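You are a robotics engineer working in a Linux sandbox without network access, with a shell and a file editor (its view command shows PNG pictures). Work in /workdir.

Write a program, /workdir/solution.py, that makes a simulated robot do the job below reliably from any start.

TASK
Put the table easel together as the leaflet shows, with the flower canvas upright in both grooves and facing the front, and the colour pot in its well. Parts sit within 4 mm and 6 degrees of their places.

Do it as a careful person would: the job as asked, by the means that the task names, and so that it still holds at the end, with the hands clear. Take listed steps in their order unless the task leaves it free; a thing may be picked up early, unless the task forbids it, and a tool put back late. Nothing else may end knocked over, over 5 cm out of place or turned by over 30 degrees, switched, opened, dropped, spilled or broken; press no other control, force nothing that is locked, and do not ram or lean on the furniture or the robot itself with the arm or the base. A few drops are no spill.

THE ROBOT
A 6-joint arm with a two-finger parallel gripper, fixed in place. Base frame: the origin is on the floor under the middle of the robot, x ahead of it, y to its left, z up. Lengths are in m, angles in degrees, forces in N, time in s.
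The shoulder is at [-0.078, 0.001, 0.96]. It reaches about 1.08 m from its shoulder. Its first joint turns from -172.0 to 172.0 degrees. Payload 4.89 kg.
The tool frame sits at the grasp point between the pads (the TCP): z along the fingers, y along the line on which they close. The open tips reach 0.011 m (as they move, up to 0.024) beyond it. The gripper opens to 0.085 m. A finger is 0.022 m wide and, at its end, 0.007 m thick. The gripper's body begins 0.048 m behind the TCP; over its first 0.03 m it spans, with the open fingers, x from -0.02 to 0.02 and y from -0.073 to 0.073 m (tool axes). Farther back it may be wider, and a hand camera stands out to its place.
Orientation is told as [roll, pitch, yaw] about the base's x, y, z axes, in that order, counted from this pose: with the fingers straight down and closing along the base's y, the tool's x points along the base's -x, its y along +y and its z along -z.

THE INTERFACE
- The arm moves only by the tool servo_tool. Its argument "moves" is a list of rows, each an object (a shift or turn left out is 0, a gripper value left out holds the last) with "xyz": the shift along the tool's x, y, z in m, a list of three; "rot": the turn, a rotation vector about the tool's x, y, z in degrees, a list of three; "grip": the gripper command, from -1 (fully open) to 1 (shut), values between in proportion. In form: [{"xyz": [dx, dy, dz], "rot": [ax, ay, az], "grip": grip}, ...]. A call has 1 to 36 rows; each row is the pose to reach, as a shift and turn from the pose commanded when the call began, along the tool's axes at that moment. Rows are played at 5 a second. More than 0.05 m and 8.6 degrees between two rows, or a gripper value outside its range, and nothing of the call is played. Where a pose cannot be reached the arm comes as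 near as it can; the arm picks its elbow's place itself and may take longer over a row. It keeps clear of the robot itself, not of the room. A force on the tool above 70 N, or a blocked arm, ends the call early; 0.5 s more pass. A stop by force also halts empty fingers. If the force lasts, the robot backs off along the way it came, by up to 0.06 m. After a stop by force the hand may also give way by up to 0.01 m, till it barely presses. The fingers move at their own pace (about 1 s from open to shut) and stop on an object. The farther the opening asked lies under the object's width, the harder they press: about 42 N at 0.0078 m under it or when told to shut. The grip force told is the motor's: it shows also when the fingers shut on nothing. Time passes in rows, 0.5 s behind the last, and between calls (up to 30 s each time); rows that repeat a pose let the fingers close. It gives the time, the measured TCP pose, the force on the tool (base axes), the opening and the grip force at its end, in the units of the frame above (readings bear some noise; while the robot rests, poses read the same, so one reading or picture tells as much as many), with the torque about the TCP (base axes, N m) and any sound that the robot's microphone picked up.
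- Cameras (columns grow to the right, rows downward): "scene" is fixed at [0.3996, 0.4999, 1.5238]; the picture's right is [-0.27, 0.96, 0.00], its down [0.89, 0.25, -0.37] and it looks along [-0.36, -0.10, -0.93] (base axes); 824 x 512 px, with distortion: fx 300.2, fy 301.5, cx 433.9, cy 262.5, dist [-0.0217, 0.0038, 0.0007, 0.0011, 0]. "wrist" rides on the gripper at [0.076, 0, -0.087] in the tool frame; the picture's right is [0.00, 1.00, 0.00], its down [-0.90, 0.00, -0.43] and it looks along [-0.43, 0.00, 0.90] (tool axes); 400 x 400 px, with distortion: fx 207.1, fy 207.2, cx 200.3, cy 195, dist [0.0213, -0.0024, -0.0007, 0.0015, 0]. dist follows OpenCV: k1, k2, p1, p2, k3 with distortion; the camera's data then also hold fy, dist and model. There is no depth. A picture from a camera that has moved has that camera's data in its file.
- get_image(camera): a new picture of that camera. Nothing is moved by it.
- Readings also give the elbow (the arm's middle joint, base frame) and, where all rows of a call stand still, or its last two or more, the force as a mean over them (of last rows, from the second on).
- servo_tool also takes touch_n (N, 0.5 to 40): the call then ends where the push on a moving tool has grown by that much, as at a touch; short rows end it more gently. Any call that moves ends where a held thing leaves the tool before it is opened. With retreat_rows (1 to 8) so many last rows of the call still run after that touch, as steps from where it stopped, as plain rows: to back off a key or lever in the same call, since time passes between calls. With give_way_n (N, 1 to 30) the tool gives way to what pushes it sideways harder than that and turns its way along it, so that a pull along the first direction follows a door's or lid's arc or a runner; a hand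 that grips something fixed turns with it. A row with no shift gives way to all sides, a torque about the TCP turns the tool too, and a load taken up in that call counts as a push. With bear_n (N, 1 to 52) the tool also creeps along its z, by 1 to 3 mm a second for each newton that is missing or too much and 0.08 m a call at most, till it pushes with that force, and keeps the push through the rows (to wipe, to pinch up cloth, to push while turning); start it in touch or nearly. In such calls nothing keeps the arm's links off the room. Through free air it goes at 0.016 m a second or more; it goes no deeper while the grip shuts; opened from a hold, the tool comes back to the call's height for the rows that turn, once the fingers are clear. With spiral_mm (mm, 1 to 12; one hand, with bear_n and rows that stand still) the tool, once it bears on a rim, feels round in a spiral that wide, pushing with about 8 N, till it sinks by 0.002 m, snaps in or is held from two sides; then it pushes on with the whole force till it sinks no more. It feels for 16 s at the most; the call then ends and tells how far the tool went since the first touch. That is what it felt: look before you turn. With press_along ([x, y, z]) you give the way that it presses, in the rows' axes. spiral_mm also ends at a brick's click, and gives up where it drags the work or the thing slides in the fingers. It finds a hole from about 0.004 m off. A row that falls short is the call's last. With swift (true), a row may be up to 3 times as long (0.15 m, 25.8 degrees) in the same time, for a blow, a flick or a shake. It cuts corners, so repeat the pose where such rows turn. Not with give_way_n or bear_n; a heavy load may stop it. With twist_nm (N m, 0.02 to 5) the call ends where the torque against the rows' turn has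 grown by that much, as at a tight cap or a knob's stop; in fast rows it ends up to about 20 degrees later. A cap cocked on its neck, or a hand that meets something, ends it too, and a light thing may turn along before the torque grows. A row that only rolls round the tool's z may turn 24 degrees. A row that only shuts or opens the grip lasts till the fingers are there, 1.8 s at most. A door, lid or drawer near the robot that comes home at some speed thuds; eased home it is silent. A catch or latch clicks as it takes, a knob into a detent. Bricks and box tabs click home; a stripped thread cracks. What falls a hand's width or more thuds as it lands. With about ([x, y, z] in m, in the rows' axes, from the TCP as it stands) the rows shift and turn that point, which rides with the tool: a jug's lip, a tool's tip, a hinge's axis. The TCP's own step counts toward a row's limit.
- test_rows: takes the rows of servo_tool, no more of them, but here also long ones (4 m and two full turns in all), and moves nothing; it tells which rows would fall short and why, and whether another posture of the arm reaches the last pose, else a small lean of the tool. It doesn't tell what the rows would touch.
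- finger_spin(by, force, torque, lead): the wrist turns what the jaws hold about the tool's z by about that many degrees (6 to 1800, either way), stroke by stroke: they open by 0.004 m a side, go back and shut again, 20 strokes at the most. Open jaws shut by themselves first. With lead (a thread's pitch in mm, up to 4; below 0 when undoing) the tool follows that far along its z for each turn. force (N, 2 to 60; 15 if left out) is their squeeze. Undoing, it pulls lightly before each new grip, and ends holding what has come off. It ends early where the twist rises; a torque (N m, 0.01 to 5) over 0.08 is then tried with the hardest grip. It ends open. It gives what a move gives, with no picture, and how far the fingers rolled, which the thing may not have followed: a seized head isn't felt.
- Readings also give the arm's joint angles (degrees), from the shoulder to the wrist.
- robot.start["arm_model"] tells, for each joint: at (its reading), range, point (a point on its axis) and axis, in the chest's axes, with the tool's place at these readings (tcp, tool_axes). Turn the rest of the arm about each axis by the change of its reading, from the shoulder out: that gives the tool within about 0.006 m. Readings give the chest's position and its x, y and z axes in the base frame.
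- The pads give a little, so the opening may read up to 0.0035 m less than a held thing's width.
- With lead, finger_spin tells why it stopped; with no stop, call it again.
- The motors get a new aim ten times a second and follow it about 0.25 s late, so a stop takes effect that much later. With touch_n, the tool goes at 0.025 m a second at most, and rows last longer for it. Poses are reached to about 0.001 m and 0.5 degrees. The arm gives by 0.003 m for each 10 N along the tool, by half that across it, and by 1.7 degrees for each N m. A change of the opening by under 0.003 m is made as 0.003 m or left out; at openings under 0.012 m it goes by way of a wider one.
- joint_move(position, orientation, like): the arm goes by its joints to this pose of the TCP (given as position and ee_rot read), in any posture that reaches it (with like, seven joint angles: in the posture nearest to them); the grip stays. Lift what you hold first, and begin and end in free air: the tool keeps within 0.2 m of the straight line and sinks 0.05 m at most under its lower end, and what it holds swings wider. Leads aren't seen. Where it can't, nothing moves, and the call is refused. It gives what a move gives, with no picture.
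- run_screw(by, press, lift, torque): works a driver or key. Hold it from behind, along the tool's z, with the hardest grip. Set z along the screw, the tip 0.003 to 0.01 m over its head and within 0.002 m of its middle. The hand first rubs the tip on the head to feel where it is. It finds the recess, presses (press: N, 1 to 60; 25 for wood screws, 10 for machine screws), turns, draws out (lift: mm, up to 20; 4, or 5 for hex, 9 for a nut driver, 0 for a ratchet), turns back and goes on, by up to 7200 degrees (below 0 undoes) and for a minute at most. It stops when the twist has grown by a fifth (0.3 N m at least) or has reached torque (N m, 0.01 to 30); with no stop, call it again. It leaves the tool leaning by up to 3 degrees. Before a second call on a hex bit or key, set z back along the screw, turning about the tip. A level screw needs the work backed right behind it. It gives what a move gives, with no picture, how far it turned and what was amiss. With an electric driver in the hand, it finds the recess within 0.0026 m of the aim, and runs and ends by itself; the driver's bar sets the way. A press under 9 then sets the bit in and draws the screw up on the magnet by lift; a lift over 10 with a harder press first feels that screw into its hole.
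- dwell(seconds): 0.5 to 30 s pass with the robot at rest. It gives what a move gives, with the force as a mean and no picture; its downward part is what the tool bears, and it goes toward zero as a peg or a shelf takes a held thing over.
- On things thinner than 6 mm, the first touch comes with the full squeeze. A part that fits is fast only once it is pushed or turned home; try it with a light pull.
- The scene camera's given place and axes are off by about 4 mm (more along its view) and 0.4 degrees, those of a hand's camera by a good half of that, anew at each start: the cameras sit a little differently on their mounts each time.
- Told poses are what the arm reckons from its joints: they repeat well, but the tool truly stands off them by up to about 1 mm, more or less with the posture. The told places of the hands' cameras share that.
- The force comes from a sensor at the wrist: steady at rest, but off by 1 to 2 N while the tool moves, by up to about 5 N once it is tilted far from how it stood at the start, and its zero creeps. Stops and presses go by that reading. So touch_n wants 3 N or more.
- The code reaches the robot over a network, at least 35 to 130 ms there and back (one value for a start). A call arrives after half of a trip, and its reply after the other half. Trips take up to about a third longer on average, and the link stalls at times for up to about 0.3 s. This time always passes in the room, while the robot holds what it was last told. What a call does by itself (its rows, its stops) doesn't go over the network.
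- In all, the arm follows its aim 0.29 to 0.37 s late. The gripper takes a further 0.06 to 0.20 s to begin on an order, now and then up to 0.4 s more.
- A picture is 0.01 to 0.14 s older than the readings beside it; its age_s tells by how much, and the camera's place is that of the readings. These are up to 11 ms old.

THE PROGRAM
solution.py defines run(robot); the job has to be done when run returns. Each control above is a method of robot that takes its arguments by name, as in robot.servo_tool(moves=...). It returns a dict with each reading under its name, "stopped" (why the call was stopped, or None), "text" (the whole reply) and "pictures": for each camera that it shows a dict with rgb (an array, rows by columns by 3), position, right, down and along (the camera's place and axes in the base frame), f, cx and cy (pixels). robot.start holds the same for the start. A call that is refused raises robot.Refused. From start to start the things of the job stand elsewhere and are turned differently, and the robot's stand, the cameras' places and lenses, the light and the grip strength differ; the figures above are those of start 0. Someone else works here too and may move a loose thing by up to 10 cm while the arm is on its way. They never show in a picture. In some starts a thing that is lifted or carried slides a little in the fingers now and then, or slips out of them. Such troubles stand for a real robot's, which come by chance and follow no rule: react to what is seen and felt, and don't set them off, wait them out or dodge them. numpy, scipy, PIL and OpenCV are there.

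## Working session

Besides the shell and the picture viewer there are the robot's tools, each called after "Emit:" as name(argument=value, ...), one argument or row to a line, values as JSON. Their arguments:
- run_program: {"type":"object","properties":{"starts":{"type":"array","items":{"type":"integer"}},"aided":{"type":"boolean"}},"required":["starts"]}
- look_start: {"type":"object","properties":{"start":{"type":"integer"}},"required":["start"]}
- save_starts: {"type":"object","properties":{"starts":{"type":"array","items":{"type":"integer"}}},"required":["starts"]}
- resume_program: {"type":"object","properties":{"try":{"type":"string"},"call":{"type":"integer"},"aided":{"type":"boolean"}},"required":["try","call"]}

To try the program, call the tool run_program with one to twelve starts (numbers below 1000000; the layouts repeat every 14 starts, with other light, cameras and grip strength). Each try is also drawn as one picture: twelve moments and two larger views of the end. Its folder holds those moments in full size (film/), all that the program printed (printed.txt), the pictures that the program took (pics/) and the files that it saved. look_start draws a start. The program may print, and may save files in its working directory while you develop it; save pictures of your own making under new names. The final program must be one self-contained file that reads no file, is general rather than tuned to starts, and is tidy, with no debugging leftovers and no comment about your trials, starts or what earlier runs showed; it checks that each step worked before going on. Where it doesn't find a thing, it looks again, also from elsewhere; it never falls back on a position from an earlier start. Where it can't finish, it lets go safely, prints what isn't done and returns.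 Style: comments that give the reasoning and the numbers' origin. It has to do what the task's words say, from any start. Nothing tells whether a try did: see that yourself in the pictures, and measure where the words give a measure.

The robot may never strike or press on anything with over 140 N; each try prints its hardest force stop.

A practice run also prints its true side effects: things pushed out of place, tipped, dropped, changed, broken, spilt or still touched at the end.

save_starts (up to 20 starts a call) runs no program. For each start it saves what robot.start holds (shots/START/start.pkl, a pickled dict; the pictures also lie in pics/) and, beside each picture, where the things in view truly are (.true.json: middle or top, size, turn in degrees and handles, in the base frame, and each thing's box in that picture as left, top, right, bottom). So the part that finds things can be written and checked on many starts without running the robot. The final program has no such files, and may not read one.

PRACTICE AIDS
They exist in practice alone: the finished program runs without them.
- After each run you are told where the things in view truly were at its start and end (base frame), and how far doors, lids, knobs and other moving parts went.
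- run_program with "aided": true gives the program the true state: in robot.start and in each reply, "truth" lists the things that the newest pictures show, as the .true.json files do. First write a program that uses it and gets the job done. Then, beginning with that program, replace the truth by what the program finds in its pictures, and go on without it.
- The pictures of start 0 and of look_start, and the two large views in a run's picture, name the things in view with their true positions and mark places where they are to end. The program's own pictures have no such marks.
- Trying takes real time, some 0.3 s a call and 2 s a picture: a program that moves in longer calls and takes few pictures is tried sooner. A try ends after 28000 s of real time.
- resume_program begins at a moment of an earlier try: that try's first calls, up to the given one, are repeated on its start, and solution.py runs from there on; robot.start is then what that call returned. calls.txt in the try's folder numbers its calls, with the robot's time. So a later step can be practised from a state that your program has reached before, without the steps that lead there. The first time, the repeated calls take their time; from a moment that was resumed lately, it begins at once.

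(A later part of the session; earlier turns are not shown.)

```bash
cd /workdir && cat src/g_* src/h_find* src/h_plan*
```

```text
# ----------------------------------------------------------------------------
# What stands where, and how the hand gets round it
# ----------------------------------------------------------------------------

TRAVEL_MARGIN = 18 * MM  # kept free round the hand and its load on the way, as the arm rounds corners
FLOOR_MARGIN = 1.5 * MM  # fingertips may come this near to the board or the table
LINK_RADIUS = 55 * MM    # the wrist's housings and the forearm


class Room:
    def __init__(self, arm):
        self.arm = arm
        self.board = None
        self.fixtures = {}  # shape: pose
        self.foot = Part("foot", FOOT, "beech", [Z], 1, [], np.eye(4), 0)
        self.parts = make_kit()
        self.load = None  # what the hand carries: (shape, pose in the tool frame)

    def set_board(self, board):
        self.board = board
        self.fixtures = {POST_STAND: board @ POST_STAND_ON_BOARD, CANVAS_STAND: board @ CANVAS_STAND_ON_BOARD}

    def part(self, shape, side=0):
        return next(part for part in self.parts if part.shape is shape and part.side == side)

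    def place(self, part):
        """Where the part belongs on the finished easel."""
        return self.foot.pose @ part.seat

    def correction(self, part):
        """The least move that takes the part from where it is to its place."""
        place, step = self.place(part), 360 / part.spins if part.spins <= 2 else 1e-3
        return place @ turn(Z, step * round(heading(inverse(place) @ part.pose) / step)) @ inverse(part.pose)

    def misfit(self, part):
        """How far a part is off its place, as a share of the 4 mm and 6 degrees that the task allows."""
        move, middle = self.correction(part), apply(part.pose, part.shape.middle)
        turned = np.degrees(np.linalg.norm(untwist(move)[3:]))
        return max(np.linalg.norm(apply(move, middle) - middle) / (4 * MM), turned / 6)

    @contextlib.contextmanager
    def built_up_to(self, part):
        """The room as it will be when this part's turn has come."""
        earlier = {other: other.pose for other in self.parts[:self.parts.index(part)] if not other.seated}
        for other in earlier:
            other.pose = self.place(other)
        try:
            yield
        finally:
            for other, pose in earlier.items():
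                other.pose = pose

    def things(self, *without):
        """The fixtures and the parts whose places are known, as (shape, pose)."""
        return list(self.fixtures.items()) + [(part.shape, part.pose) for part in [self.foot] + self.parts
                                              if part.pose is not None and part not in without]

    def floor_gap(self, points):
        local = apply(inverse(self.board), points)
        return np.minimum(BOARD.distance(local), TABLE.distance(local)).min()

    def gap(self, points, *without):
        """The least distance from the points to anything but the floor, up to 0.1 m."""
        least = min(0.1, BACKGROUND.distance(apply(inverse(self.board), points)).min())
        for shape, pose in self.things(*without):
            local = apply(inverse(pose), points)
            local = local[((local - shape.middle) ** 2).sum(1) < (shape.radius + max(least, 0)) ** 2]
            if len(local):
                least = min(least, shape.distance(local).min())
        return least

    def in_sight(self, eye, points, *without):
        """The share of the points that nothing hides from the eye."""
        hidden = [shape.hides(apply(inverse(pose), points), apply(inverse(pose), eye), -0.7 * MM)
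                  for shape, pose in self.things(*without)]
        return 1 - np.any(hidden, axis=0).mean()

    def reachable(self, tool):
        """The posture for this tool pose, if there is one that keeps the wrist off everything."""
        posture = self.arm.posture(tool)
        if posture is None or min(self.gap(posture.links), self.floor_gap(posture.links)) < LINK_RADIUS + 10 * MM:
            return None
        return posture

    def body(self, tool, opening=None):
        """Points all over the hand and its load."""
        points = hand(opening or self.arm.gap)[1].skin
        if self.load is not None:
            points = np.vstack([points, apply(self.load[1], self.load[0].skin)])
        return apply(tool, points)

    def clearance(self, tool, opening=None):
        points = self.body(tool, opening)
        return min(self.gap(points), self.floor_gap(points))

    def raised(self, tool, height):
        """The tool lifted to the height, and drawn in toward the shoulder as far as the reach demands."""
        if height <= tool[2, 3]:
            return tool
        inward = unit((self.arm.shoulder - tool[:3, 3]) * [1, 1, 0])
        for pull in np.arange(0, 0.16, 0.01):
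            lifted = frame((height - tool[2, 3]) * Z + pull * inward) @ tool
            if self.arm.posture(lifted):
                return lifted
        return shift(z=height - tool[2, 3]) @ tool

    def route(self, start, end, lowest=None, tight=1 * MM):
        """Rows from start to end over the lowest arch that is free, or None.

        The straight way down to the end needs only the tight margin, as does the way up from the start.
        """
        postures = [self.arm.posture(start), self.arm.posture(end)]
        # The wrist can't roll right round, which decides the way that the hand turns.
        yaw_change = None if None in postures else np.diff([p.base - p.roll for p in postures])[0]
        near_start = min(1 * MM, self.clearance(start) - 1 * MM)
        step = 30 * MM if self.load else 45 * MM
        lowest = lowest or min(start[2, 3], end[2, 3])
        for height in np.arange(lowest, self.board[2, 3] + 0.48, 0.02):
            up, over = self.raised(start, height), self.raised(end, height)
            middle = between(up, over, step, 7.5, yaw_change)
            short = apart(start, end) < 40 * MM and len(middle) < 4
            margin = min([TRAVEL_MARGIN] + [self.clearance(tool) for tool in (start, end) if short])
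            legs = [(middle, margin - 2 * MM)]
            legs = [(between(start, up, step, 7.5), near_start)] * (up is not start) + legs
            legs += [(between(over, end, step, 7.5), tight)] * (over is not end)
            # An arm that starts in an awkward posture is allowed the rows that lead out of it.
            postured = itertools.dropwhile(lambda tool: not (postures[0] or self.arm.posture(tool)),
                                           (tool for rows, _ in legs for tool in rows))
            if all(map(self.reachable, postured)) and all(self.clearance(tool) >= margin
                                                          for rows, margin in legs for tool in rows):
                # A repeated row at each corner lets the lagging arm catch up.
                return [tool for rows, _ in legs for tool in rows + rows[-1:]]
        return None

    def travel(self, tool, **options):
        # On longer ways the load passes over a thing as tall as the pot, should someone have put one there.
        here = self.arm.aim
        sag = here[2, 3] - self.body(here)[:, 2].min()
        lowest = max(min(here[2, 3], tool[2, 3]), self.board[2, 3] + 50 * MM + sag)
        rows = self.route(here, tool, lowest if apart(here, tool) > 60 * MM else None)
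        if rows is None:
            raise Trouble("found no free way for the hand")
        stopped = self.arm.play(rows, **options)
        if stopped:
            raise Trouble(stopped)

    def viewpoints(self, target, distance, yaw, slant):
        """Free tool poses that show the target just beyond the fingertips, those most like the wish first.

        The yaw is the bearing of the view.
        """
        # The part of the picture that the fingers leave free lies 13 degrees off the tool's axis.
        spot = self.arm.mount[:3, 3] + turn(Y, -13)[:3, 2] * distance
        changes = itertools.product(range(-180, 180, 15), (-15, 0, 15, 30, 45), (0, 0.05, 0.1))
        for swing, tilt, back in sorted(changes, key=lambda c: abs(c[0]) / 3 + abs(c[1] - slant) + 400 * c[2]):
            tool = frame(target) @ turn(Z, yaw + swing) @ turn(Y, -tilt) @ DOWN @ frame(-spot - back * Z)
            if self.reachable(tool) and self.clearance(tool, FULL_OPENING) > TRAVEL_MARGIN + 10 * MM:
                yield tool


# ----------------------------------------------------------------------------
# Finding parts in pictures
# ----------------------------------------------------------------------------

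Sighting = collections.namedtuple("Sighting", "score pose")
CONVINCING = 0.4  # for the share of the edges that show, times the share of the outline with the right colour


class Finder:
    def __init__(self, room, white_point):
        self.room, self.white_point = room, white_point

    def colour(self, part, shot):
        if part.material not in shot.masks:
            shot.masks[part.material] = likeness(shot, self.white_point, part.material)
        return shot.masks[part.material]

    def showing(self, part, pose, shots, share=0.25):
        """Those shots in which the part would show at this pose."""
        points, others = apply(pose, part.shape.core), self.room.things(part)
        return [shot for shot in shots if shot.sees(points, others).mean() > share]

    def judge(self, part, guess, shots, doubt, pivot=None, in_front=False):
        """Fits the part near the guess, and scores how well its edges and its colour agree."""
        shots = shots if in_front else self.showing(part, guess, shots)
        others = [] if in_front else self.room.things(part)
        if not shots:
            return Sighting(0.0, guess)
        pose, agreement = fit(part.shape, guess, shots, doubt, others, pivot)
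        points = apply(pose, part.shape.core)
        fills = [shot.sample(self.colour(part, shot), points[None])[0][seen].mean() if seen.any() else 0
                 for shot in shots for seen in [shot.sees(points, others)]]
        note("judge", part.name, np.array(agreement) * 100, np.array(fills) * 100, err(part.shape, pose))
        # The foot's top is so like the board in colour that only its edges tell.
        return Sighting(np.mean(agreement) * (0.7 if part.shape is FOOT else min(fills)), pose)

    def lay(self, part, rough):
        """The part at rest on the board or the table, near this rough pose, and how far off that may be."""
        shape, board = part.shape, self.room.board
        axis, middle = rough[:3, 2], apply(rough, shape.middle)
        pose = frame(middle, upended(rough, Z if axis[2] > 0.7 else axis * [1, 1, 0])[:3, :3]) @ frame(-shape.middle)
        pose = shift(z=board[2, 3] - apply(pose, shape.corners)[:, 2].min()) @ pose
        share = (BOARD.distance(apply(inverse(board) @ pose, shape.core) * [1, 1, 0] - 4 * MM * Z) < 0).mean()
        if 0 < share < 0.7:
            return shift(z=-3 * MM) @ pose, spread((5, 5, 3), (4, 4, 6))  # astride the board's edge
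        tilt = 1.2 if shape is POST else 0.3  # the posts are loose in their stand
        return shift(z=0 if share else BOARD.boxes[0, 2, 0]) @ pose, spread((5, 5, 0.7), (tilt, tilt, 6))

    def confirm(self, part, rough, shots):
        guess, doubt = self.lay(part, rough)
        return self.judge(part, guess, shots, doubt)

    def homes(self, part):
        """The places that the board is laid out to give the part, which are worth a look first."""
        places = {FOOT: [FOOT_ON_BOARD], CANVAS: [CANVAS_STAND_ON_BOARD],
                  POST: [POST_STAND_ON_BOARD @ shift(side * 35 * MM) for side in (1, -1)]}
        return [self.room.board @ place for place in places.get(part.shape, [])]

    def search(self, part, shots, centre, half_x, half_y):
        """The convincing sightings of the part in this stretch of the table, however it rests; the best first."""
        board, others = self.room.board, self.room.things(part)
        found = [self.confirm(part, home, shots) for home in self.homes(part)]
        for up in () if any(sighting.score > CONVINCING for sighting in found) else part.rests:
            rest = part.shape.resting(up)
            height = apply(rest, part.shape.corners)[:, 2].max()
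            level = max(height / 2, height - 15 * MM)
            chart = Chart(frame(centre * [1, 1, 0] + (board[2, 3] + level - 3 * MM) * Z, board[:3, :3]),
                          half_x, half_y, 2.5 * MM)
            values, count = chart.paint(shots, lambda shot: self.colour(part, shot), others)
            local = apply(inverse(board), chart.points)
            known = (count > 0) & (BACKGROUND.distance(local) > -10 * MM) & (local[..., 1] > TABLE.boxes[0, 1, 0])

            def footprint(points):
                return np.any([part.shape.distance(apply(inverse(rest), points + z * Z)) < 0
                               for z in np.linspace(2 * MM, height - 2 * MM, 3)], axis=0)

            upright = abs(up @ Z) > 0.9
            yaws = [0] if upright and part.spins > 2 else range(0, 360, 6 if part.shape.radius > 0.05 else 30)
            score, yaw = chart.match(values, known, footprint, part.shape.radius, 10 * MM, yaws)
            for value, place in chart.peaks(score, yaw, 2, 0.02):
                for flip in ((0,) if upright else (0, 180)) if value > 0.2 else ():
                    found.append(self.confirm(part, place @ turn(Z, flip) @ rest, shots))
        return sorted((s for s in found if s.score > CONVINCING), key=lambda sighting: -sighting.score)

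    def painted(self, pose, shots):
        """The share of the canvas's front that is brightly coloured, were it at this pose; 0 if unseen."""
        face = Chart(pose @ shift(0, -6 * MM, 45 * MM) @ turn(X, 90), 50 * MM, 35 * MM, 2 * MM)
        shares = []
        for shot in shots:
            seen = shot.sees(face.points, self.room.things(self.room.part(CANVAS)))
            if seen.mean() > 0.4 and angle(shot.eye - face.pose[:3, 3], face.pose[:3, 2]) < 72:
                colours = shot.sample(shot.log, face.points)[seen]
                tints = colours - colours.mean(1, keepdims=True)
                shares.append((np.linalg.norm(tints - np.median(tints, axis=0), axis=1) > 0.1).mean())
        return max(shares, default=0.0)


# ----------------------------------------------------------------------------
# Choosing grasps
# ----------------------------------------------------------------------------

MAX_LEAN = 50        # degrees; further over, the hand's body comes too near the table
STANDOFF = 55 * MM   # the fingers come in and leave along their own axis for this far

Hold = collections.namedtuple("Hold", "cost grasp tool opening")
Transfer = collections.namedtuple("Transfer", "cost take put")


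class Planner:
    def __init__(self, room):
        self.room = room

    def leeway(self, part, tool, grasp, opening, rise):
        """The hand's least clearance while it comes in open, and while it carries the part `rise` upward."""
        room, least = self.room, np.inf
        stations = [(tool @ shift(z=-back), opening) for back in np.linspace(0, STANDOFF, 4)]
        stations += [(shift(z=up) @ stations[-1][0], opening) for up in (0.03, 0.06, 0.09) if lean(tool) > 5]
        stations += [(shift(z=up) @ tool, grasp.width) for up in np.linspace(0, rise, 2 + int(rise / 0.03))]
        for station, width in stations:
            points = apply(station, hand(width)[1].skin)
            if room.floor_gap(points) < FLOOR_MARGIN or not room.reachable(station):
                return 0.0
            least = min(least, room.gap(points, part))
            if least < 1 * MM:
                break
        return least

    def hold(self, part, grasp, pose, rise, spare, limit=np.inf):
        """The best way to have the hand in this grasp with the part at this pose, or None.

        `spare` lists by how much the fingers might open beyond the part's width, the most first.
        """
        options = []
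        for spin in np.arange(part.spins) * 360 / part.spins:
            tool = pose @ turn(Z, spin) @ grasp.tool
            posture = lean(tool) < MAX_LEAN and abs(tool[2, 1]) < 0.45 and self.room.arm.posture(tool)
            if posture:
                # Upright is best, with the tips level, the wrist's roll near its middle and the elbow well bent.
                cost = ((lean(tool) / 25) ** 2 + 8 * abs(tool[2, 1]) + (posture.roll / 150) ** 2
                        + 2 * ramp(posture.elbow, 35, 14))
                options += [(cost + 0.7 * k, tool, grasp.width + extra) for k, extra in enumerate(spare)]
        best = None
        for cost, tool, opening in sorted(options, key=lambda option: option[0]):
            if cost >= limit:
                break
            leeway = self.leeway(part, tool, grasp, opening, rise)
            cost += 5 * ramp(leeway, 7 * MM, 1 * MM)
            if leeway >= 1 * MM and cost < limit:
                best, limit = Hold(cost, grasp, tool, opening), cost
        return best

    def take(self, part, grasp, pose, limit=np.inf):
        return self.hold(part, grasp, pose, 40 * MM, (26 * MM, 12 * MM), limit)

    def put(self, part, grasp, pose, rise, limit=np.inf):
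        return self.hold(part, grasp, pose, rise + 15 * MM, (14 * MM, 8 * MM), limit)

    def transfer(self, part, start, goal, rise, grasps, limit=np.inf):
        """The best of the grasps for taking the part from the start to the goal, or None."""
        best = None

        def least_cost(grasp):
            return grasp.cost + (lean(goal @ grasp.tool) / 25) ** 2

        for grasp in sorted(grasps, key=least_cost):
            take = least_cost(grasp) < limit and self.take(part, grasp, start, limit - least_cost(grasp))
            put = take and self.put(part, grasp, goal, rise, limit - grasp.cost - take.cost)
            if put:
                limit = grasp.cost + take.cost + put.cost
                best = Transfer(limit, take, put)
        return best

    def direct(self, part, start, limit=np.inf):
        """The best way from the start straight to the part's seat, once its turn has come."""
        with self.room.built_up_to(part):
            return self.transfer(part, start, self.room.place(part), part.entry,
                                 [grasp for grasp in part.grasps if not grasp.skew], limit)

    def press(self, part):
        """A tool pose in which the shut fingertips, or their lower edge, rest on the knob's top once it is home."""
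        top = frame(np.r_[part.pose[:2, 3], self.room.place(part)[2, 3] + KNOB_HEIGHT])
        for tilt, edge in ((0, 0), (15, 10 * MM), (30, 10 * MM)):
            hold = self.hold(part, Grasp(0, turn(Y, tilt) @ DOWN @ shift(edge, 0, -fingertip(0)), 0, 0), top, 0.03, [0])
            if hold:
                return hold.tool
        raise Trouble(f"the {part.name}'s top is out of reach")

    def regrip(self, part):
        """The best hold on a part that sits on the easel."""
        best, limit = None, np.inf
        for grasp in part.grasps:
            hold = not grasp.skew and self.hold(part, grasp, part.pose, 0, (14 * MM, 8 * MM), limit - grasp.cost)
            if hold:
                best, limit = hold, grasp.cost + hold.cost
        return best

    def free_places(self, part):
        """For each free spot in the board's front half, the part's possible resting poses there."""
        room, middle = self.room, apply(part.pose, part.shape.middle)
        spots = [room.board @ shift(x, y) for x in np.arange(-0.25, 0.26, 0.05) for y in (-0.05, -0.09, -0.01)]
        # Best is a short way off, toward the robot.
        wish = 0.8 * middle + 0.2 * room.arm.shoulder
        for spot in sorted(spots, key=lambda spot: np.hypot(*(spot[:3, 3] - wish)[:2])):
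            poses = [spot @ shift(z=3 * MM) @ turn(Z, yaw) @ part.shape.resting(up) for up in part.rests
                     for yaw in ([0] if up is Z and part.spins > 2 else range(0, 360, 30))]
            yield [pose for pose in poses if room.gap(apply(pose, part.shape.skin), part) > 25 * MM
                   and (np.abs(apply(inverse(room.board) @ pose, part.shape.corners)[:, :2]) < (0.32, 0.14)).all()]

    def stopover(self, part):
        """A transfer to a place from which a second grasp gets the part to its seat, or None."""
        firsts = [grasp for grasp in part.grasps if self.take(part, grasp, part.pose)]
        for poses in self.free_places(part) if firsts else ():
            best, limit = None, np.inf
            for pose in poses:
                first = self.transfer(part, part.pose, pose, 0, firsts, limit)
                second = first and self.direct(part, pose, limit - first.cost)
                if second:
                    best, limit = first, first.cost + second.cost
            if best:
                return best
        return None
```

```bash
cd /workdir && cat src/i_* src/k_*
```

```text
# ----------------------------------------------------------------------------
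# Looking about with the hand camera
# ----------------------------------------------------------------------------

# Views of the whole table, as (x, y, bearing) in the board's frame. The later sweeps look into what the first one hides.
SWEEPS = [[(-0.27, 0.02, 90), (0, 0.02, 90), (0.24, 0.02, 90)],
          [(0.3, 0.08, 30), (0.05, 0.12, 0), (-0.1, 0.12, 180), (-0.35, 0.08, 150)],
          [(-0.45, 0.1, 90), (-0.15, 0.15, -90), (0.1, 0.15, -90), (0.4, -0.05, 0)]]
# Views all round the foot, as (distance, bearing, slant). They tell a shifted camera from a turned one.
CALIBRATION_VIEWS = [(0.17, 90, 0), (0.2, 0, 15), (0.33, -90, 0), (0.17, -90, -15), (0.2, 180, 0), (0.25, 90, 30)]
NEARBY = 0.14   # someone may move a thing by 0.1 m
PAINTED = 0.06  # the flowers cover over a tenth of the canvas's front


class Lookout:
    """Keeps the room's model true to what the cameras show."""

    def __init__(self, arm, room):
        self.arm, self.room = arm, room
        self.finder = None

    def look(self, target, distance, bearing, slant=0, part=None):
        """A shot of the target; with a part, from where little hides that part. The bearing counts on the board."""
        room = self.room
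        tools = list(itertools.islice(room.viewpoints(target, distance, heading(room.board) + bearing, slant),
                                      40 if part else 3))
        if part:
            points = apply(part.pose, part.shape.core)
            tools.sort(key=lambda tool: -min(0.8, room.in_sight(apply(tool, self.arm.mount[:3, 3]), points, part)))
        for tool in tools[:3]:
            if room.route(self.arm.aim, tool, tight=10 * MM):
                room.travel(tool)
                if self.arm.gap < FULL_OPENING - 3 * MM:  # open fingers hide the least
                    self.arm.grip(FULL_OPENING)
                return self.arm.shoot()
        raise Trouble("found no place to look from")

    def survey(self, sweep):
        return [self.look(apply(self.room.board, [x, y, 0]), 0.42, bearing) for x, y, bearing in sweep]

    def first_glances(self):
        """Shots that might show the board: from where the arm stands, then from higher up and to either side."""
        arm = self.arm
        shots = [arm.scene(), arm.shoot()]
        yield shots
        high = shift(z=0.15) @ arm.aim
        for swing in (0, -30, -60, 30, 60):
            tool = frame(arm.shoulder) @ turn(Z, swing) @ frame(-arm.shoulder) @ high
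            if arm.posture(tool) and not arm.glide(tool):
                shots += [arm.scene(), arm.shoot()]
                yield shots

    def find_board(self):
        """Measures the board, and returns the shots that show it."""
        room = self.room
        for shots in self.first_glances():
            for _ in range(2):
                score, room.board = guess_board(shots)
                if score < 0.35:
                    break
                # Till the kit has been found, the hand keeps above its tallest part.
                room.fixtures = {Shape([slab(400, -200, 200, 0, 190)], spacing=500): room.board}
                shots = self.survey(SWEEPS[0])
                room.board, agreement = fit(BOARD, guess_board(shots)[1], shots, spread((8, 8, 4), (0.1, 0.1, 2)))
                note("board", score, np.array(agreement) * 100)
                if np.mean(agreement) > 0.6:
                    room.set_board(room.board)
                    self.finder = Finder(room, board_colour(shots, room.board))
                    return shots
        raise Trouble("the work board is not to be seen")

    def search_table(self, part, shots):
        return self.finder.search(part, shots, apply(self.room.board, [0, 0.05, 0]), 0.6, 0.28)

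    def take_stock(self):
        """Finds the board and the parts, and calibrates the hand camera on the foot."""
        room, arm, foot = self.room, self.arm, self.room.foot
        overview = self.find_board()
        for shots in itertools.chain([overview], map(self.survey, SWEEPS[1:])):
            for part in [foot] + room.parts:
                found = part.pose is None and self.search_table(part, shots)
                if found:
                    part.pose = found[0].pose
            if all(part.pose is not None for part in [foot] + room.parts):
                break
        if foot.pose is None:
            raise Trouble("the easel's foot is not to be found")
        shots = overview + [self.look(apply(foot.pose, 36 * MM * Z), *view) for view in CALIBRATION_VIEWS]
        arm.mount, foot.pose = calibrate(shots, arm.mount, FOOT, foot.pose, room.things(foot))
        note("calibrated", untwist(inverse(arm.told_mount) @ arm.mount) * 1000, err(FOOT, foot.pose))
        level = shift(z=foot.pose[2, 3] - room.board[2, 3]) @ room.board
        room.set_board(fit(BOARD, level, overview, spread((4, 4, 0.1), (0.05, 0.05, 0.5)))[0])
        note("board", untwist(room.board) * 1000)
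        self.refresh(overview)

    def refresh(self, shots, *without):
        """Follows up the loose parts that ought to show in the shots."""
        for part in self.room.parts:
            if part.pose is not None and not part.seated and part not in without:
                clear = self.finder.showing(part, part.pose, shots, 0.8)
                found = clear and self.nearby(part, clear)
                if found:
                    part.pose = found.pose

    def nearby(self, part, shots):
        """A sighting of the part where it was last seen, or else not far from there, or None."""
        sighting = self.finder.confirm(part, part.pose, shots)
        if sighting.score > CONVINCING:
            return sighting
        reach = NEARBY + part.shape.radius
        found = self.finder.search(part, shots, apply(part.pose, part.shape.middle), reach, reach)
        return found[0] if found else None

    def leads(self, part):
        """Places where the part may be: where it was last seen, then wherever new surveys show its like."""
        if part.pose is not None:
            yield part.pose
        for sweep in SWEEPS:
            shots = self.survey(sweep)
            self.refresh(shots, part)
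            for sighting in self.search_table(part, shots)[:2]:
                yield sighting.pose

    def locate(self, part):
        """Measures a loose part from two sides, and returns these shots."""
        for part.pose in self.leads(part):
            for _ in range(2):
                middle = apply(part.pose, part.shape.middle)
                bearing = np.degrees(np.arctan2(*(middle - self.arm.shoulder)[1::-1])) - heading(self.room.board)
                shots = [self.look(middle, 0.18 + part.shape.radius, bearing + swing, 15, part) for swing in (-40, 40)]
                sighting = self.nearby(part, shots)
                if sighting is None:
                    break
                part.pose = sighting.pose
                if np.linalg.norm(apply(part.pose, part.shape.middle) - middle) < 30 * MM:
                    self.refresh(shots, part)
                    return shots
        part.pose = None
        raise Trouble(f"the {part.name} is not to be found")

    def face_canvas(self, shots):
        """Settles which side of the canvas is its front, by the paint on it."""
        canvas = self.room.part(CANVAS)
        for flip in (None, 0, 180):
            if flip is not None:
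                bearing = heading(canvas.pose) + flip + 90 - heading(self.room.board)
                shots = shots + [self.look(apply(canvas.pose, CANVAS.middle), 0.22, bearing, 30)]
            sides = [canvas.pose, canvas.pose @ turn(Z, 180)]
            paint = [self.finder.painted(pose, shots) for pose in sides]
            note("paint", paint)
            if max(paint) > PAINTED:
                canvas.pose = sides[np.argmax(paint)]
                return
        raise Trouble("the canvas shows no flowers on either side")

    def measure_seated(self, part, shots):
        """Fits a part that has been set on the easel, allowing for the play that it has there."""
        room, place = self.room, self.room.place(part)
        if part.shape is POST:
            # It rocks about the middle of its socket.
            pivot = upended(place @ shift(z=SOCKET_DEPTH / 2), part.pose[:3, 2])
            return self.finder.judge(part, pivot @ shift(z=-SOCKET_DEPTH / 2), shots,
                                     spread((0.3, 0.3, 0.7), (1, 1, 0.01)), pivot)
        guess = upended(shift(z=place[2, 3] - part.pose[2, 3]) @ part.pose, Z)
        doubt = spread((2, 1.5, 3), (3, 3, 0.01) if part.spins > 2 else (0.5, 0.5, 1.5))  # round parts may sit cocked
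        if part.shape is CANVAS and room.part(BAR).seated:
            doubt = spread((0.7, 0.7, 0.2), 0.3)  # it is shut in, and only its side edges show
        return self.finder.judge(part, guess, shots, doubt, frame(apply(guess, part.shape.middle), place[:3, :3]))

    def inspect(self):
        """Measures the easel from two sides. A part that three such looks don't show there counts as loose again."""
        room, foot = self.room, self.room.foot
        unseen = [part for part in room.parts if part.seated]
        for bearings in ((55, 125), (35, 145), (75, 105)):
            facing = heading(inverse(room.board) @ foot.pose)
            shots = [self.look(apply(foot.pose, 0.11 * Z), 0.26, facing + bearing, 45) for bearing in bearings]
            sighting = self.finder.judge(foot, foot.pose, shots, spread((2, 2, 0.05), (0.01, 0.01, 0.7)))
            found = sighting if sighting.score > 0.6 * CONVINCING else self.nearby(foot, shots)
            if found is None:
                continue
            moved, foot.pose = found.pose @ inverse(foot.pose), found.pose
            for part in room.parts:
                if part.seated:
                    part.pose = moved @ part.pose
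            if found is sighting:
                for part in list(unseen):
                    seen = self.measure_seated(part, shots)
                    if seen.score > 0.6 * CONVINCING:
                        part.pose = seen.pose
                        unseen.remove(part)
                        note("misfit", part.name, "%.2f" % room.misfit(part), (inverse(room.place(part)) @ part.pose @ frame(part.shape.middle))[:3, 3] * 1000 - part.shape.middle * 1000)
                if not unseen:
                    return shots
        if found is None:
            raise Trouble("the easel is no longer to be seen")
        for part in unseen:
            part.pose, part.seated = None, False
        return shots


# ----------------------------------------------------------------------------
# The job
# ----------------------------------------------------------------------------

MOUNTINGS = 6    # attempts at each part
CORRECTIONS = 2  # for each part that sits off its place
GOOD_FIT = 0.65  # of the task's tolerance; the rest is kept for what the measuring may be off by


class Job:
    def __init__(self, robot):
        self.arm = Arm(robot)
        self.room = Room(self.arm)
        self.lookout = Lookout(self.arm, self.room)
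        self.planner = Planner(self.room)
        self.handler = Handler(self.arm, self.room, self.lookout)

    def mount(self, part):
        """Takes the part to its seat, by way of a free spot on the board if one grasp can't do it."""
        handler = self.handler
        for _ in range(3):
            shots = self.lookout.locate(part)
            if part.shape is CANVAS:
                self.lookout.face_canvas(shots)
            transfer = self.planner.direct(part, part.pose)
            if transfer:
                note("direct", transfer.cost, lean(transfer.take.tool), lean(transfer.put.tool))
                handler.pick_up(part, transfer.take, shots)
                handler.carry(part, transfer.put)
                handler.insert(part, transfer.put)
                if part.shape is KNOB:
                    handler.press_home(self.planner.press(part))
                return
            transfer = self.planner.stopover(part)
            if transfer is None:
                break
            note("stopover", transfer.cost, lean(transfer.take.tool), lean(transfer.put.tool), transfer.take.grasp.skew)
            handler.pick_up(part, transfer.take, shots)
            handler.set_down(transfer.put)
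        raise Trouble(f"no grasp gets the {part.name} to its seat")

    def correct(self, part):
        if part.shape is KNOB and part.pose[2, 3] - self.room.place(part)[2, 3] > 2 * MM:
            self.handler.press_home(self.planner.press(part))
            return
        hold = self.planner.regrip(part)
        if hold is None:
            raise Trouble(f"the {part.name} sits off its place, where the fingers can't get at it")
        self.handler.straighten(part, hold)

    def steps(self):
        """What to do next, as (action, part): the leaflet's order, with each part put right before the next."""
        room, tried = self.room, collections.Counter()
        while True:
            todo = [(self.correct, part) if part.seated else (self.mount, part) for part in room.parts
                    if not part.seated or (room.misfit(part) > GOOD_FIT and tried[self.correct, part] < CORRECTIONS)]
            if not todo or tried[todo[0]] == MOUNTINGS:
                return
            tried[todo[0]] += 1
            yield todo[0]

    def assemble(self):
        self.lookout.take_stock()
        for action, part in self.steps():
            note("=====", action.__name__, part.name, part.side)
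            try:
                action(part)
            except Trouble as trouble:
                print(f"Looking again: {trouble}.")
                self.handler.recover()
            shots = self.lookout.inspect()
        return shots

    def shortfalls(self, shots):
        """What the last look at the easel shows to be undone."""
        room = self.room
        for part in room.parts:
            if not part.seated:
                yield f"the {part.name} is not on the easel"
            elif room.misfit(part) > 1:
                yield f"the {part.name} sits off its place"
            elif part.shape is CANVAS and shots and self.lookout.finder.painted(part.pose, shots) < PAINTED:
                yield "the flowers don't face the front"

    def run(self):
        shots = []
        try:
            shots = self.assemble()
        except Trouble as trouble:
            print(f"Giving up: {trouble}.")
        undone = list(self.shortfalls(shots))
        print(f"Not done: {'; '.join(undone)}." if undone else "The easel is together.")


def run(robot):
    Job(robot).run()
```

```bash
cd /workdir && cat src/j_*; cat build.py tmp/hook.py tmp/ed.py
```

```text
# ----------------------------------------------------------------------------
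# Taking, fitting and letting go
# ----------------------------------------------------------------------------

HOVER = 9 * MM   # above the first contact, where the hold is measured for the last time
FINE = 0.8 * MM  # the arm stops 0.3 s late; with rows this short that adds 3 N to a touch
COARSE = 4 * MM
TOUCH = 3.5      # N; a knob that is pushed on a rim with 8 N tips in the fingers
# A knob's fit takes 14 N or more. Arm and fingers give 0.5 mm a newton: these overtravels press with 30 and 38 N.
OVERTRAVELS = (15 * MM, 19 * MM)
# Sideways offsets to try when a part lands on a rim. The holes catch what is within 1.1 mm of their middle.
POKES = sorted((np.array([i + j % 2 / 2, j * 0.87, 0]) * 1.6 * MM for i in range(-3, 3) for j in range(-2, 3)),
               key=np.linalg.norm)[:19]
SLIDE_REACH = 20  # px; how far a held part's edges are followed

Outline = collections.namedtuple("Outline", "offsets weight jacobian")


class Handler:
    def __init__(self, arm, room, lookout):
        self.arm, self.room, self.lookout = arm, room, lookout
        self.held = None     # the part in the fingers
        self.taken = None    # the hold that it was taken with
        self.outline = None  # how it looked between the fingers when it was last measured there

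    @property
    def in_hand(self):
        return self.room.load[1]

    def carried(self):
        """The held part's pose in the room."""
        return self.arm.tool @ self.in_hand

    def gripping(self):
        return self.held is not None and self.arm.gap > self.taken.grasp.width - 5 * MM

    def last_look(self, part):
        """Makes sure that nobody has moved the part since it was measured, and returns the shot."""
        finder, shot = self.lookout.finder, self.arm.shoot()
        if not part.seated and finder.showing(part, part.pose, [shot]):
            if finder.judge(part, part.pose, [shot], spread(1, 1)).score < 0.75 * CONVINCING:
                raise Trouble(f"the {part.name} is no longer where it was")
        return shot

    def grasp(self, part, hold, shots=()):
        """Takes hold of the part. With the shots that it was measured in, it is measured anew on the way in."""
        arm, room, tool = self.arm, self.room, hold.tool
        arm.grip(hold.opening)
        room.travel(tool @ shift(z=-STANDOFF))
        if shots:
            pose = self.lookout.finder.confirm(part, part.pose, shots + [self.last_look(part)]).pose
            tool, part.pose = pose @ inverse(part.pose) @ tool, pose
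            arm.glide(tool @ shift(z=-STANDOFF), COARSE)
        if arm.creep(tool, 5) and apart(arm.tool, tool) > 2 * MM:
            raise Trouble(f"the fingers met something on their way to the {part.name}")
        self.last_look(part)
        arm.grip(0)
        # In a sound grip the opening reads within 0.5 mm of the width; a skewed hand spans the part's edges.
        if not -1.5 * MM < arm.gap - hold.grasp.width < (7 if hold.grasp.skew else 2.5) * MM:
            arm.grip(hold.opening)
            raise Trouble(f"the fingers did not get the {part.name}")
        # Closing centres the part between the pads, but does not make up for where the hand fell short.
        room.load = (part.shape, frame(apply(inverse(arm.tool), tool[:3, 3]) * [1, 0, 1]) @ inverse(hold.grasp.tool))
        self.held, self.taken, part.pose = part, hold._replace(tool=arm.tool), None

    def shoot_load(self):
        """A shot of the held part, placed in the tool frame."""
        shot = self.arm.shoot()
        note("truth", err(self.held.shape, shot.tool @ self.in_hand))
        shot.camera, shot.tool, shot.gap = self.arm.mount, np.eye(4), self.taken.grasp.width
        return shot

    def measure_load(self, shot, guess, doubt):
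        """Fits the held part, and notes where each of its edges lies in the picture and how clear it is."""
        part, pads = self.held, shift(z=fingertip(shot.gap) - 8 * MM)
        sighting = self.lookout.finder.judge(part, guess, [shot], doubt, pads, in_front=True)
        if sighting.score < 0.6 * CONVINCING:
            raise Trouble(f"the {part.name} does not sit in the fingers as it should")
        self.room.load = (part.shape, sighting.pose)
        offsets, clearness = Edges(shot, part.shape, sighting.pose, [], 2).nearest()
        edges = Edges(shot, part.shape, sighting.pose, [], SLIDE_REACH)
        edges.weight *= clearness
        self.outline = Outline(offsets[:, None], edges.weight / edges.support(offsets[:, None]), edges.jacobian(pads))

    def pick_up(self, part, hold, shots):
        """Grasps the part, measures it between the fingers while it still stands, and lifts it."""
        self.grasp(part, hold, shots)
        # One view tells distance only to 2 mm, so the picture may mend the planned grasp by little.
        self.measure_load(self.shoot_load(), self.in_hand, spread((0.5, 0.3, 0.5), (0.3 + abs(hold.grasp.skew), 0.5, 0.5)))
        self.lift()
        self.check_hold()

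    def lift(self):
        """Straight up, till the load is out of whatever it stood in."""
        arm, room = self.arm, self.room
        rise = 25 * MM
        while rise < 0.18 and room.reachable(shift(z=rise + 10 * MM) @ arm.aim):
            if room.gap(apply(shift(z=rise) @ self.carried(), self.held.shape.skin)) > 10 * MM:
                break
            rise += 10 * MM
        if arm.creep(shift(z=rise) @ arm.aim, 10):
            raise Trouble(f"the {self.held.name} did not come up")

    def check_hold(self):
        """Finds out whether the part has slid in the fingers, and if so, how it sits now."""
        part, outline = self.held, self.outline
        if not self.gripping():
            raise Trouble(f"the {part.name} slipped out of the fingers")
        shot = self.shoot_load()
        edges = Edges(shot, part.shape, self.in_hand, [], SLIDE_REACH)
        edges.weight = outline.weight
        # Flat pads leave the part free only to slide between them and to swing about the closing line.
        doubt = spread((4, 0.3, 5), (0.7 + abs(self.taken.grasp.skew) / 2, 5, 3 if part.shape is LEDGE else 0.7))

        def likeness_after(steps):
            shifts = outline.offsets + outline.jacobian @ steps.T
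            return edges.support(shifts) - 0.01 * ((steps / doubt) ** 2).sum(1)

        slide = best_trial(likeness_after, doubt)
        still, slid = likeness_after(np.array([np.zeros(6), slide]))
        note("hold", "SLID" * int(slid > still + 0.1 or still < 0.45), "%.2f px" % (slid - still), "still %.2f" % still, slide * ([1000] * 3 + [57.3] * 3))
        # A new background alone makes a difference of up to 0.06, a slide of 2 mm mostly one of 0.2 or more.
        if slid > still + 0.1 or still < 0.45:
            pads = shift(z=fingertip(shot.gap) - 8 * MM)
            self.measure_load(shot, pads @ twist(slide) @ inverse(pads) @ self.in_hand, doubt * (0.2 if slid > 0.6 else 1))

    def release(self, opening):
        """Opens the fingers and draws them back."""
        self.held.pose = self.carried()
        self.arm.grip(max(opening, self.arm.gap + 6 * MM))
        self.held, self.room.load = None, None
        self.back_off()

    def back_off(self):
        self.arm.creep(self.arm.aim @ shift(z=-STANDOFF), 15, 5 * MM)

    def set_down(self, put):
        """Stands the held part on the board, away from its seat."""
        arm, part, spot = self.arm, self.held, put.tool @ inverse(put.grasp.tool)
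        self.room.travel(shift(z=25 * MM) @ spot @ inverse(self.in_hand))
        self.check_hold()
        tool = spot @ inverse(self.in_hand)
        rows = between(arm.aim, shift(z=5 * MM) @ tool, COARSE, 1)
        if not arm.play(rows + between(rows[-1], shift(z=-15 * MM) @ tool, FINE, 1), touch_n=TOUCH):
            raise Trouble(f"the {part.name} did not come down on the board")
        self.release(put.opening)

    def target(self, part):
        """The part's seat, going by the parts that it rests on as they were measured."""
        room, place = self.room, self.room.place(part)
        if part.shape is POT:
            return frame(apply(room.part(LEDGE).pose, WELL), place[:3, :3])
        if part.shape in (CANVAS, BAR):
            # The canvas has to line up with the ledge's groove, and the bar's groove with the canvas's top.
            under, top = (room.part(LEDGE), 17 * MM) if part.shape is CANVAS else (room.part(CANVAS), 87 * MM)
            offset = inverse(place) @ under.pose @ shift(z=top)
            return place @ shift(y=offset[1, 3]) @ turn(Z, heading(offset))
        return place

    def way_in(self, part):
        """The part's poses, close together, from the hover to a little below its seat."""
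        seat = self.target(part)

        def above(height):
            return shift(z=height) @ seat

        def top(side):
            return apply(self.room.part(POST, side).pose, POST_LENGTH * Z)

        # The posts rock in their sockets: their tops are met where they are, and then drawn upright.
        if part.shape in (LEDGE, BAR):
            # Held askew, the part catches the tops one after the other, however far apart they are.
            askew = turn(Z, np.degrees(np.arctan2(*(top(1) - top(-1))[1::-1]))) @ turn(Y, 2.5)
            drop, mouth = 2 * PITCH * np.sin(np.radians(2.5)), part.shape.rims[0, 2]

            def over(side, depth):
                return frame(top(side) - depth * Z) @ askew @ shift(-side * PITCH, 0, -mouth)

            legs = [(over(1, -HOVER), FINE), (over(1, 4 * MM), FINE), (over(-1, 4 * MM - drop), FINE),
                    (over(-1, 3 * MM), FINE), (above(part.entry - 22 * MM), 2 * MM), (above(10 * MM), COARSE)]
        elif part.shape is KNOB:
            legs = [(frame(top(part.side) + height * Z, seat[:3, :3]), FINE) for height in (HOVER, -5 * MM)]
            legs.append((above(5 * MM), FINE))
        else:
            legs = [(above(part.entry + HOVER), FINE), (above(max(part.entry - 4 * MM, 6 * MM)), FINE),
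                    (above(5 * MM), 2 * MM)]
        legs.append((above(-8 * MM), FINE))
        return [legs[0][0]] + [pose for (a, _), (b, step) in zip(legs, legs[1:]) for pose in line(a, b, step)]

    def spin(self, part, put):
        """Which of the part's look-alike turns the planned hold has it in."""
        return turn(Z, heading(inverse(self.room.place(part)) @ put.tool @ inverse(put.grasp.tool)))

    def carry(self, part, put):
        """Takes the held part to the hover above its seat."""
        hover = self.way_in(part)[0] @ self.spin(part, put) @ inverse(self.in_hand)
        self.room.travel(shift(z=10 * MM) @ hover)
        self.arm.creep(hover, TOUCH, 2 * MM)

    def insert(self, part, put):
        """Lowers the held part into its seat by feel. Where it lands on a rim, it tries a little to the side."""
        arm = self.arm
        way = [pose @ self.spin(part, put) for pose in self.way_in(part)]

        def descend(poke, touch):
            """Returns how far above its seat the part came to rest."""
            aside, level = frame(self.room.foot.pose[:3, :3] @ poke), self.carried()[2, 3]
            rows = [aside @ pose @ inverse(self.in_hand) for pose in way if pose[2, 3] < level + FINE / 2]
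            if rows:
                arm.play(between(arm.aim, rows[0], FINE, 1) + rows[1:], touch_n=touch)
            if not self.gripping():
                raise Trouble(f"the {part.name} slipped out of the fingers")
            note("poke", poke * 1000, "height", (self.carried()[2, 3] - self.target(part)[2, 3]) * 1000, arm.force)
            return self.carried()[2, 3] - self.target(part)[2, 3]

        # How far below the rim a part must get to count as in. A knob goes on freely for only 4 mm and then sticks.
        depth = {KNOB: 2.2 * MM, POST: 18 * MM}.get(part.shape, part.entry - 3 * MM)
        pokes = [y * MM * Y for y in (0, 1, -1, 2, -2, 3, -3)] if part.shape is CANVAS else list(POKES)
        rim, landings = part.entry, []
        while pokes:
            poke = pokes.pop(0)
            self.check_hold()
            height = descend(poke, TOUCH)
            if height < -6 * MM:
                raise Trouble(f"the {part.name} met nothing at its seat")
            if height < rim - depth:
                if part.shape is KNOB:
                    descend(poke, 7)
                self.release(put.opening)
                part.seated = True
                return
            if height - 1 * MM > rim:
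                # The part hangs lower in the fingers than it seemed, so an earlier landing may have been the seat.
                rim = height - 1 * MM
                pokes = [earlier for level, earlier in landings if level < rim - depth][:1] + pokes
            landings.append((height, poke))
            arm.glide(shift(z=(5 * MM if part.shape in (LEDGE, BAR) else max(rim - height, 0) + 5 * MM)) @ arm.aim)
        raise Trouble(f"the {part.name} would not go into its seat")

    def press_home(self, home):
        """Presses a knob down from its top, as it would slide in the fingers before it is home."""
        arm = self.arm
        arm.grip(0)
        self.room.travel(shift(z=22 * MM) @ home)
        for overtravel in OVERTRAVELS + (None,):
            touched = arm.creep(shift(z=-5 * MM) @ home, TOUCH, 1.5 * MM)
            height = arm.tool[2, 3] - home[2, 3]
            note("pressed", height * 1000, touched)
            if not touched or height < 2 * MM or overtravel is None:
                break
            # The arm sags outward under the load. Coming back along the same line takes the knob back with it.
            bottom = shift(z=-overtravel) @ home
            arm.play(between(arm.aim, bottom, 2 * MM, 1) + [bottom] * 3
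                     + between(bottom, shift(z=height + 2 * MM) @ home, COARSE, 1), touch_n=40)
        arm.glide(shift(z=35 * MM) @ home, 10 * MM)

    def straighten(self, part, hold):
        """Grips a part that sits off its place on the easel, and eases it there."""
        move = self.room.correction(part)
        self.grasp(part, hold)
        self.arm.creep(move @ hold.tool, 6, FINE)
        self.release(hold.opening)

    def recover(self):
        """After trouble: empties the hand and draws it clear. What is still held goes back, feeling its way."""
        arm, room = self.arm, self.room
        if self.gripping() and self.held.seated:
            self.release(self.taken.opening)
        elif self.gripping():
            with contextlib.suppress(Trouble):
                self.lift()
                room.travel(shift(z=self.held.entry * (self.held.shape is POST) + 25 * MM) @ self.taken.tool, touch_n=6)
                arm.creep(shift(z=-3 * MM) @ self.taken.tool, TOUCH, 2 * MM)
            self.release(self.taken.opening)
        else:
            self.held, room.load = None, None
            if room.clearance(arm.aim) < TRAVEL_MARGIN:
                self.back_off()
import glob,sys,re
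s=''.join(open(f).read() for f in sorted(glob.glob('/workdir/src/*.py')))
if 'dev' in sys.argv: s+=open('/workdir/tmp/hook.py').read()
else: s=re.sub(r'(?m)^ *note\(.*\n','',s)
compile(s,'solution.py','exec')
open('/workdir/solution.py','w').write(s); print(len(s.split('\n')),'lines')


_plain_run = run
def run(robot):
    import pickle, time, builtins
    global print
    log = [("start", {}, robot.start)]
    trace = open("trace.txt", "w")
    def note(*a):
        builtins.print(*a, file=trace, flush=True)
    def loud(*a):
        note("!!", *a); builtins.print(*a)
    print = loud
    globals()["note"] = note
    class Spy:
        start, Refused = robot.start, robot.Refused
        def __getattr__(self, name):
            def call(**k):
                r = getattr(robot, name)(**k)
                log.append((name, k, r))
                if name != "get_image":
                    m = k.get("moves", [{}])
                    note("   #%d %s t=%.1f n=%d %s p=%s r=%s F=%s gap=%s %s" % (len(log) - 1, name[:5], r["clock"], len(m), {a: b for a, b in k.items() if a != "moves"} or ("grip" if "grip" in m[0] else ""), r["position"], r["ee_rot"], r["wrist_force"], r["finger_gap"], (r["stopped"] or "")[:70]), " ".join(l[:150] for l in r["text"].split("\n") if "sound" in l or "heard" in l or "out of reach" in l))
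                else:
                    note("   #%d picture %d" % (len(log) - 1, sum(l[0] == "get_image" for l in log)))
                    globals()["TRUTH"] = r.get("truth")
                return r
            return call
    np.set_printoptions(precision=1, suppress=True, linewidth=200)
    try:
        _plain_run(Spy())
    finally:
        pickle.dump(log, open("log.pkl", "wb"))
        note("cpu", time.process_time())


TRUTH = None
def err(shape, pose):
    """Offset of an estimate from the nearest true thing of its kind, in mm."""
    name = {POST: "post", KNOB: "knob", LEDGE: "ledge", CANVAS: "canvas", BAR: "bar", POT: "pot", FOOT: "foot"}[shape]
    m = apply(pose, shape.middle)
    if shape is FOOT: m = apply(pose, [0, -0.0075, 0.018])
    c = [t for t in TRUTH or [] if t["name"].split()[-1] == name]
    s = "at %s tilt %.1f yaw %.1f" % (m * 1000, angle(pose[:3, 2], Z), heading(pose))
    if c:
        t = min(c, key=lambda t: np.linalg.norm(m - t["centre"]))
        s += " ERR %s true tilt %s yaw %s" % ((m - t["centre"]) * 1000, t["tilt"], t["yaw"])
    return s
def sub(f,a,b,n=1):
    s=open('/workdir/src/'+f).read()
    assert s.count(a)==n,(f,a,s.count(a))
    open('/workdir/src/'+f,'w').write(s.replace(a,b))
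def span(f,a,b,new):
    s=open('/workdir/src/'+f).read();i=s.index(a);j=s.index(b,i) if b else len(s)
    open('/workdir/src/'+f,'w').write(s[:i]+new+s[j:])
```

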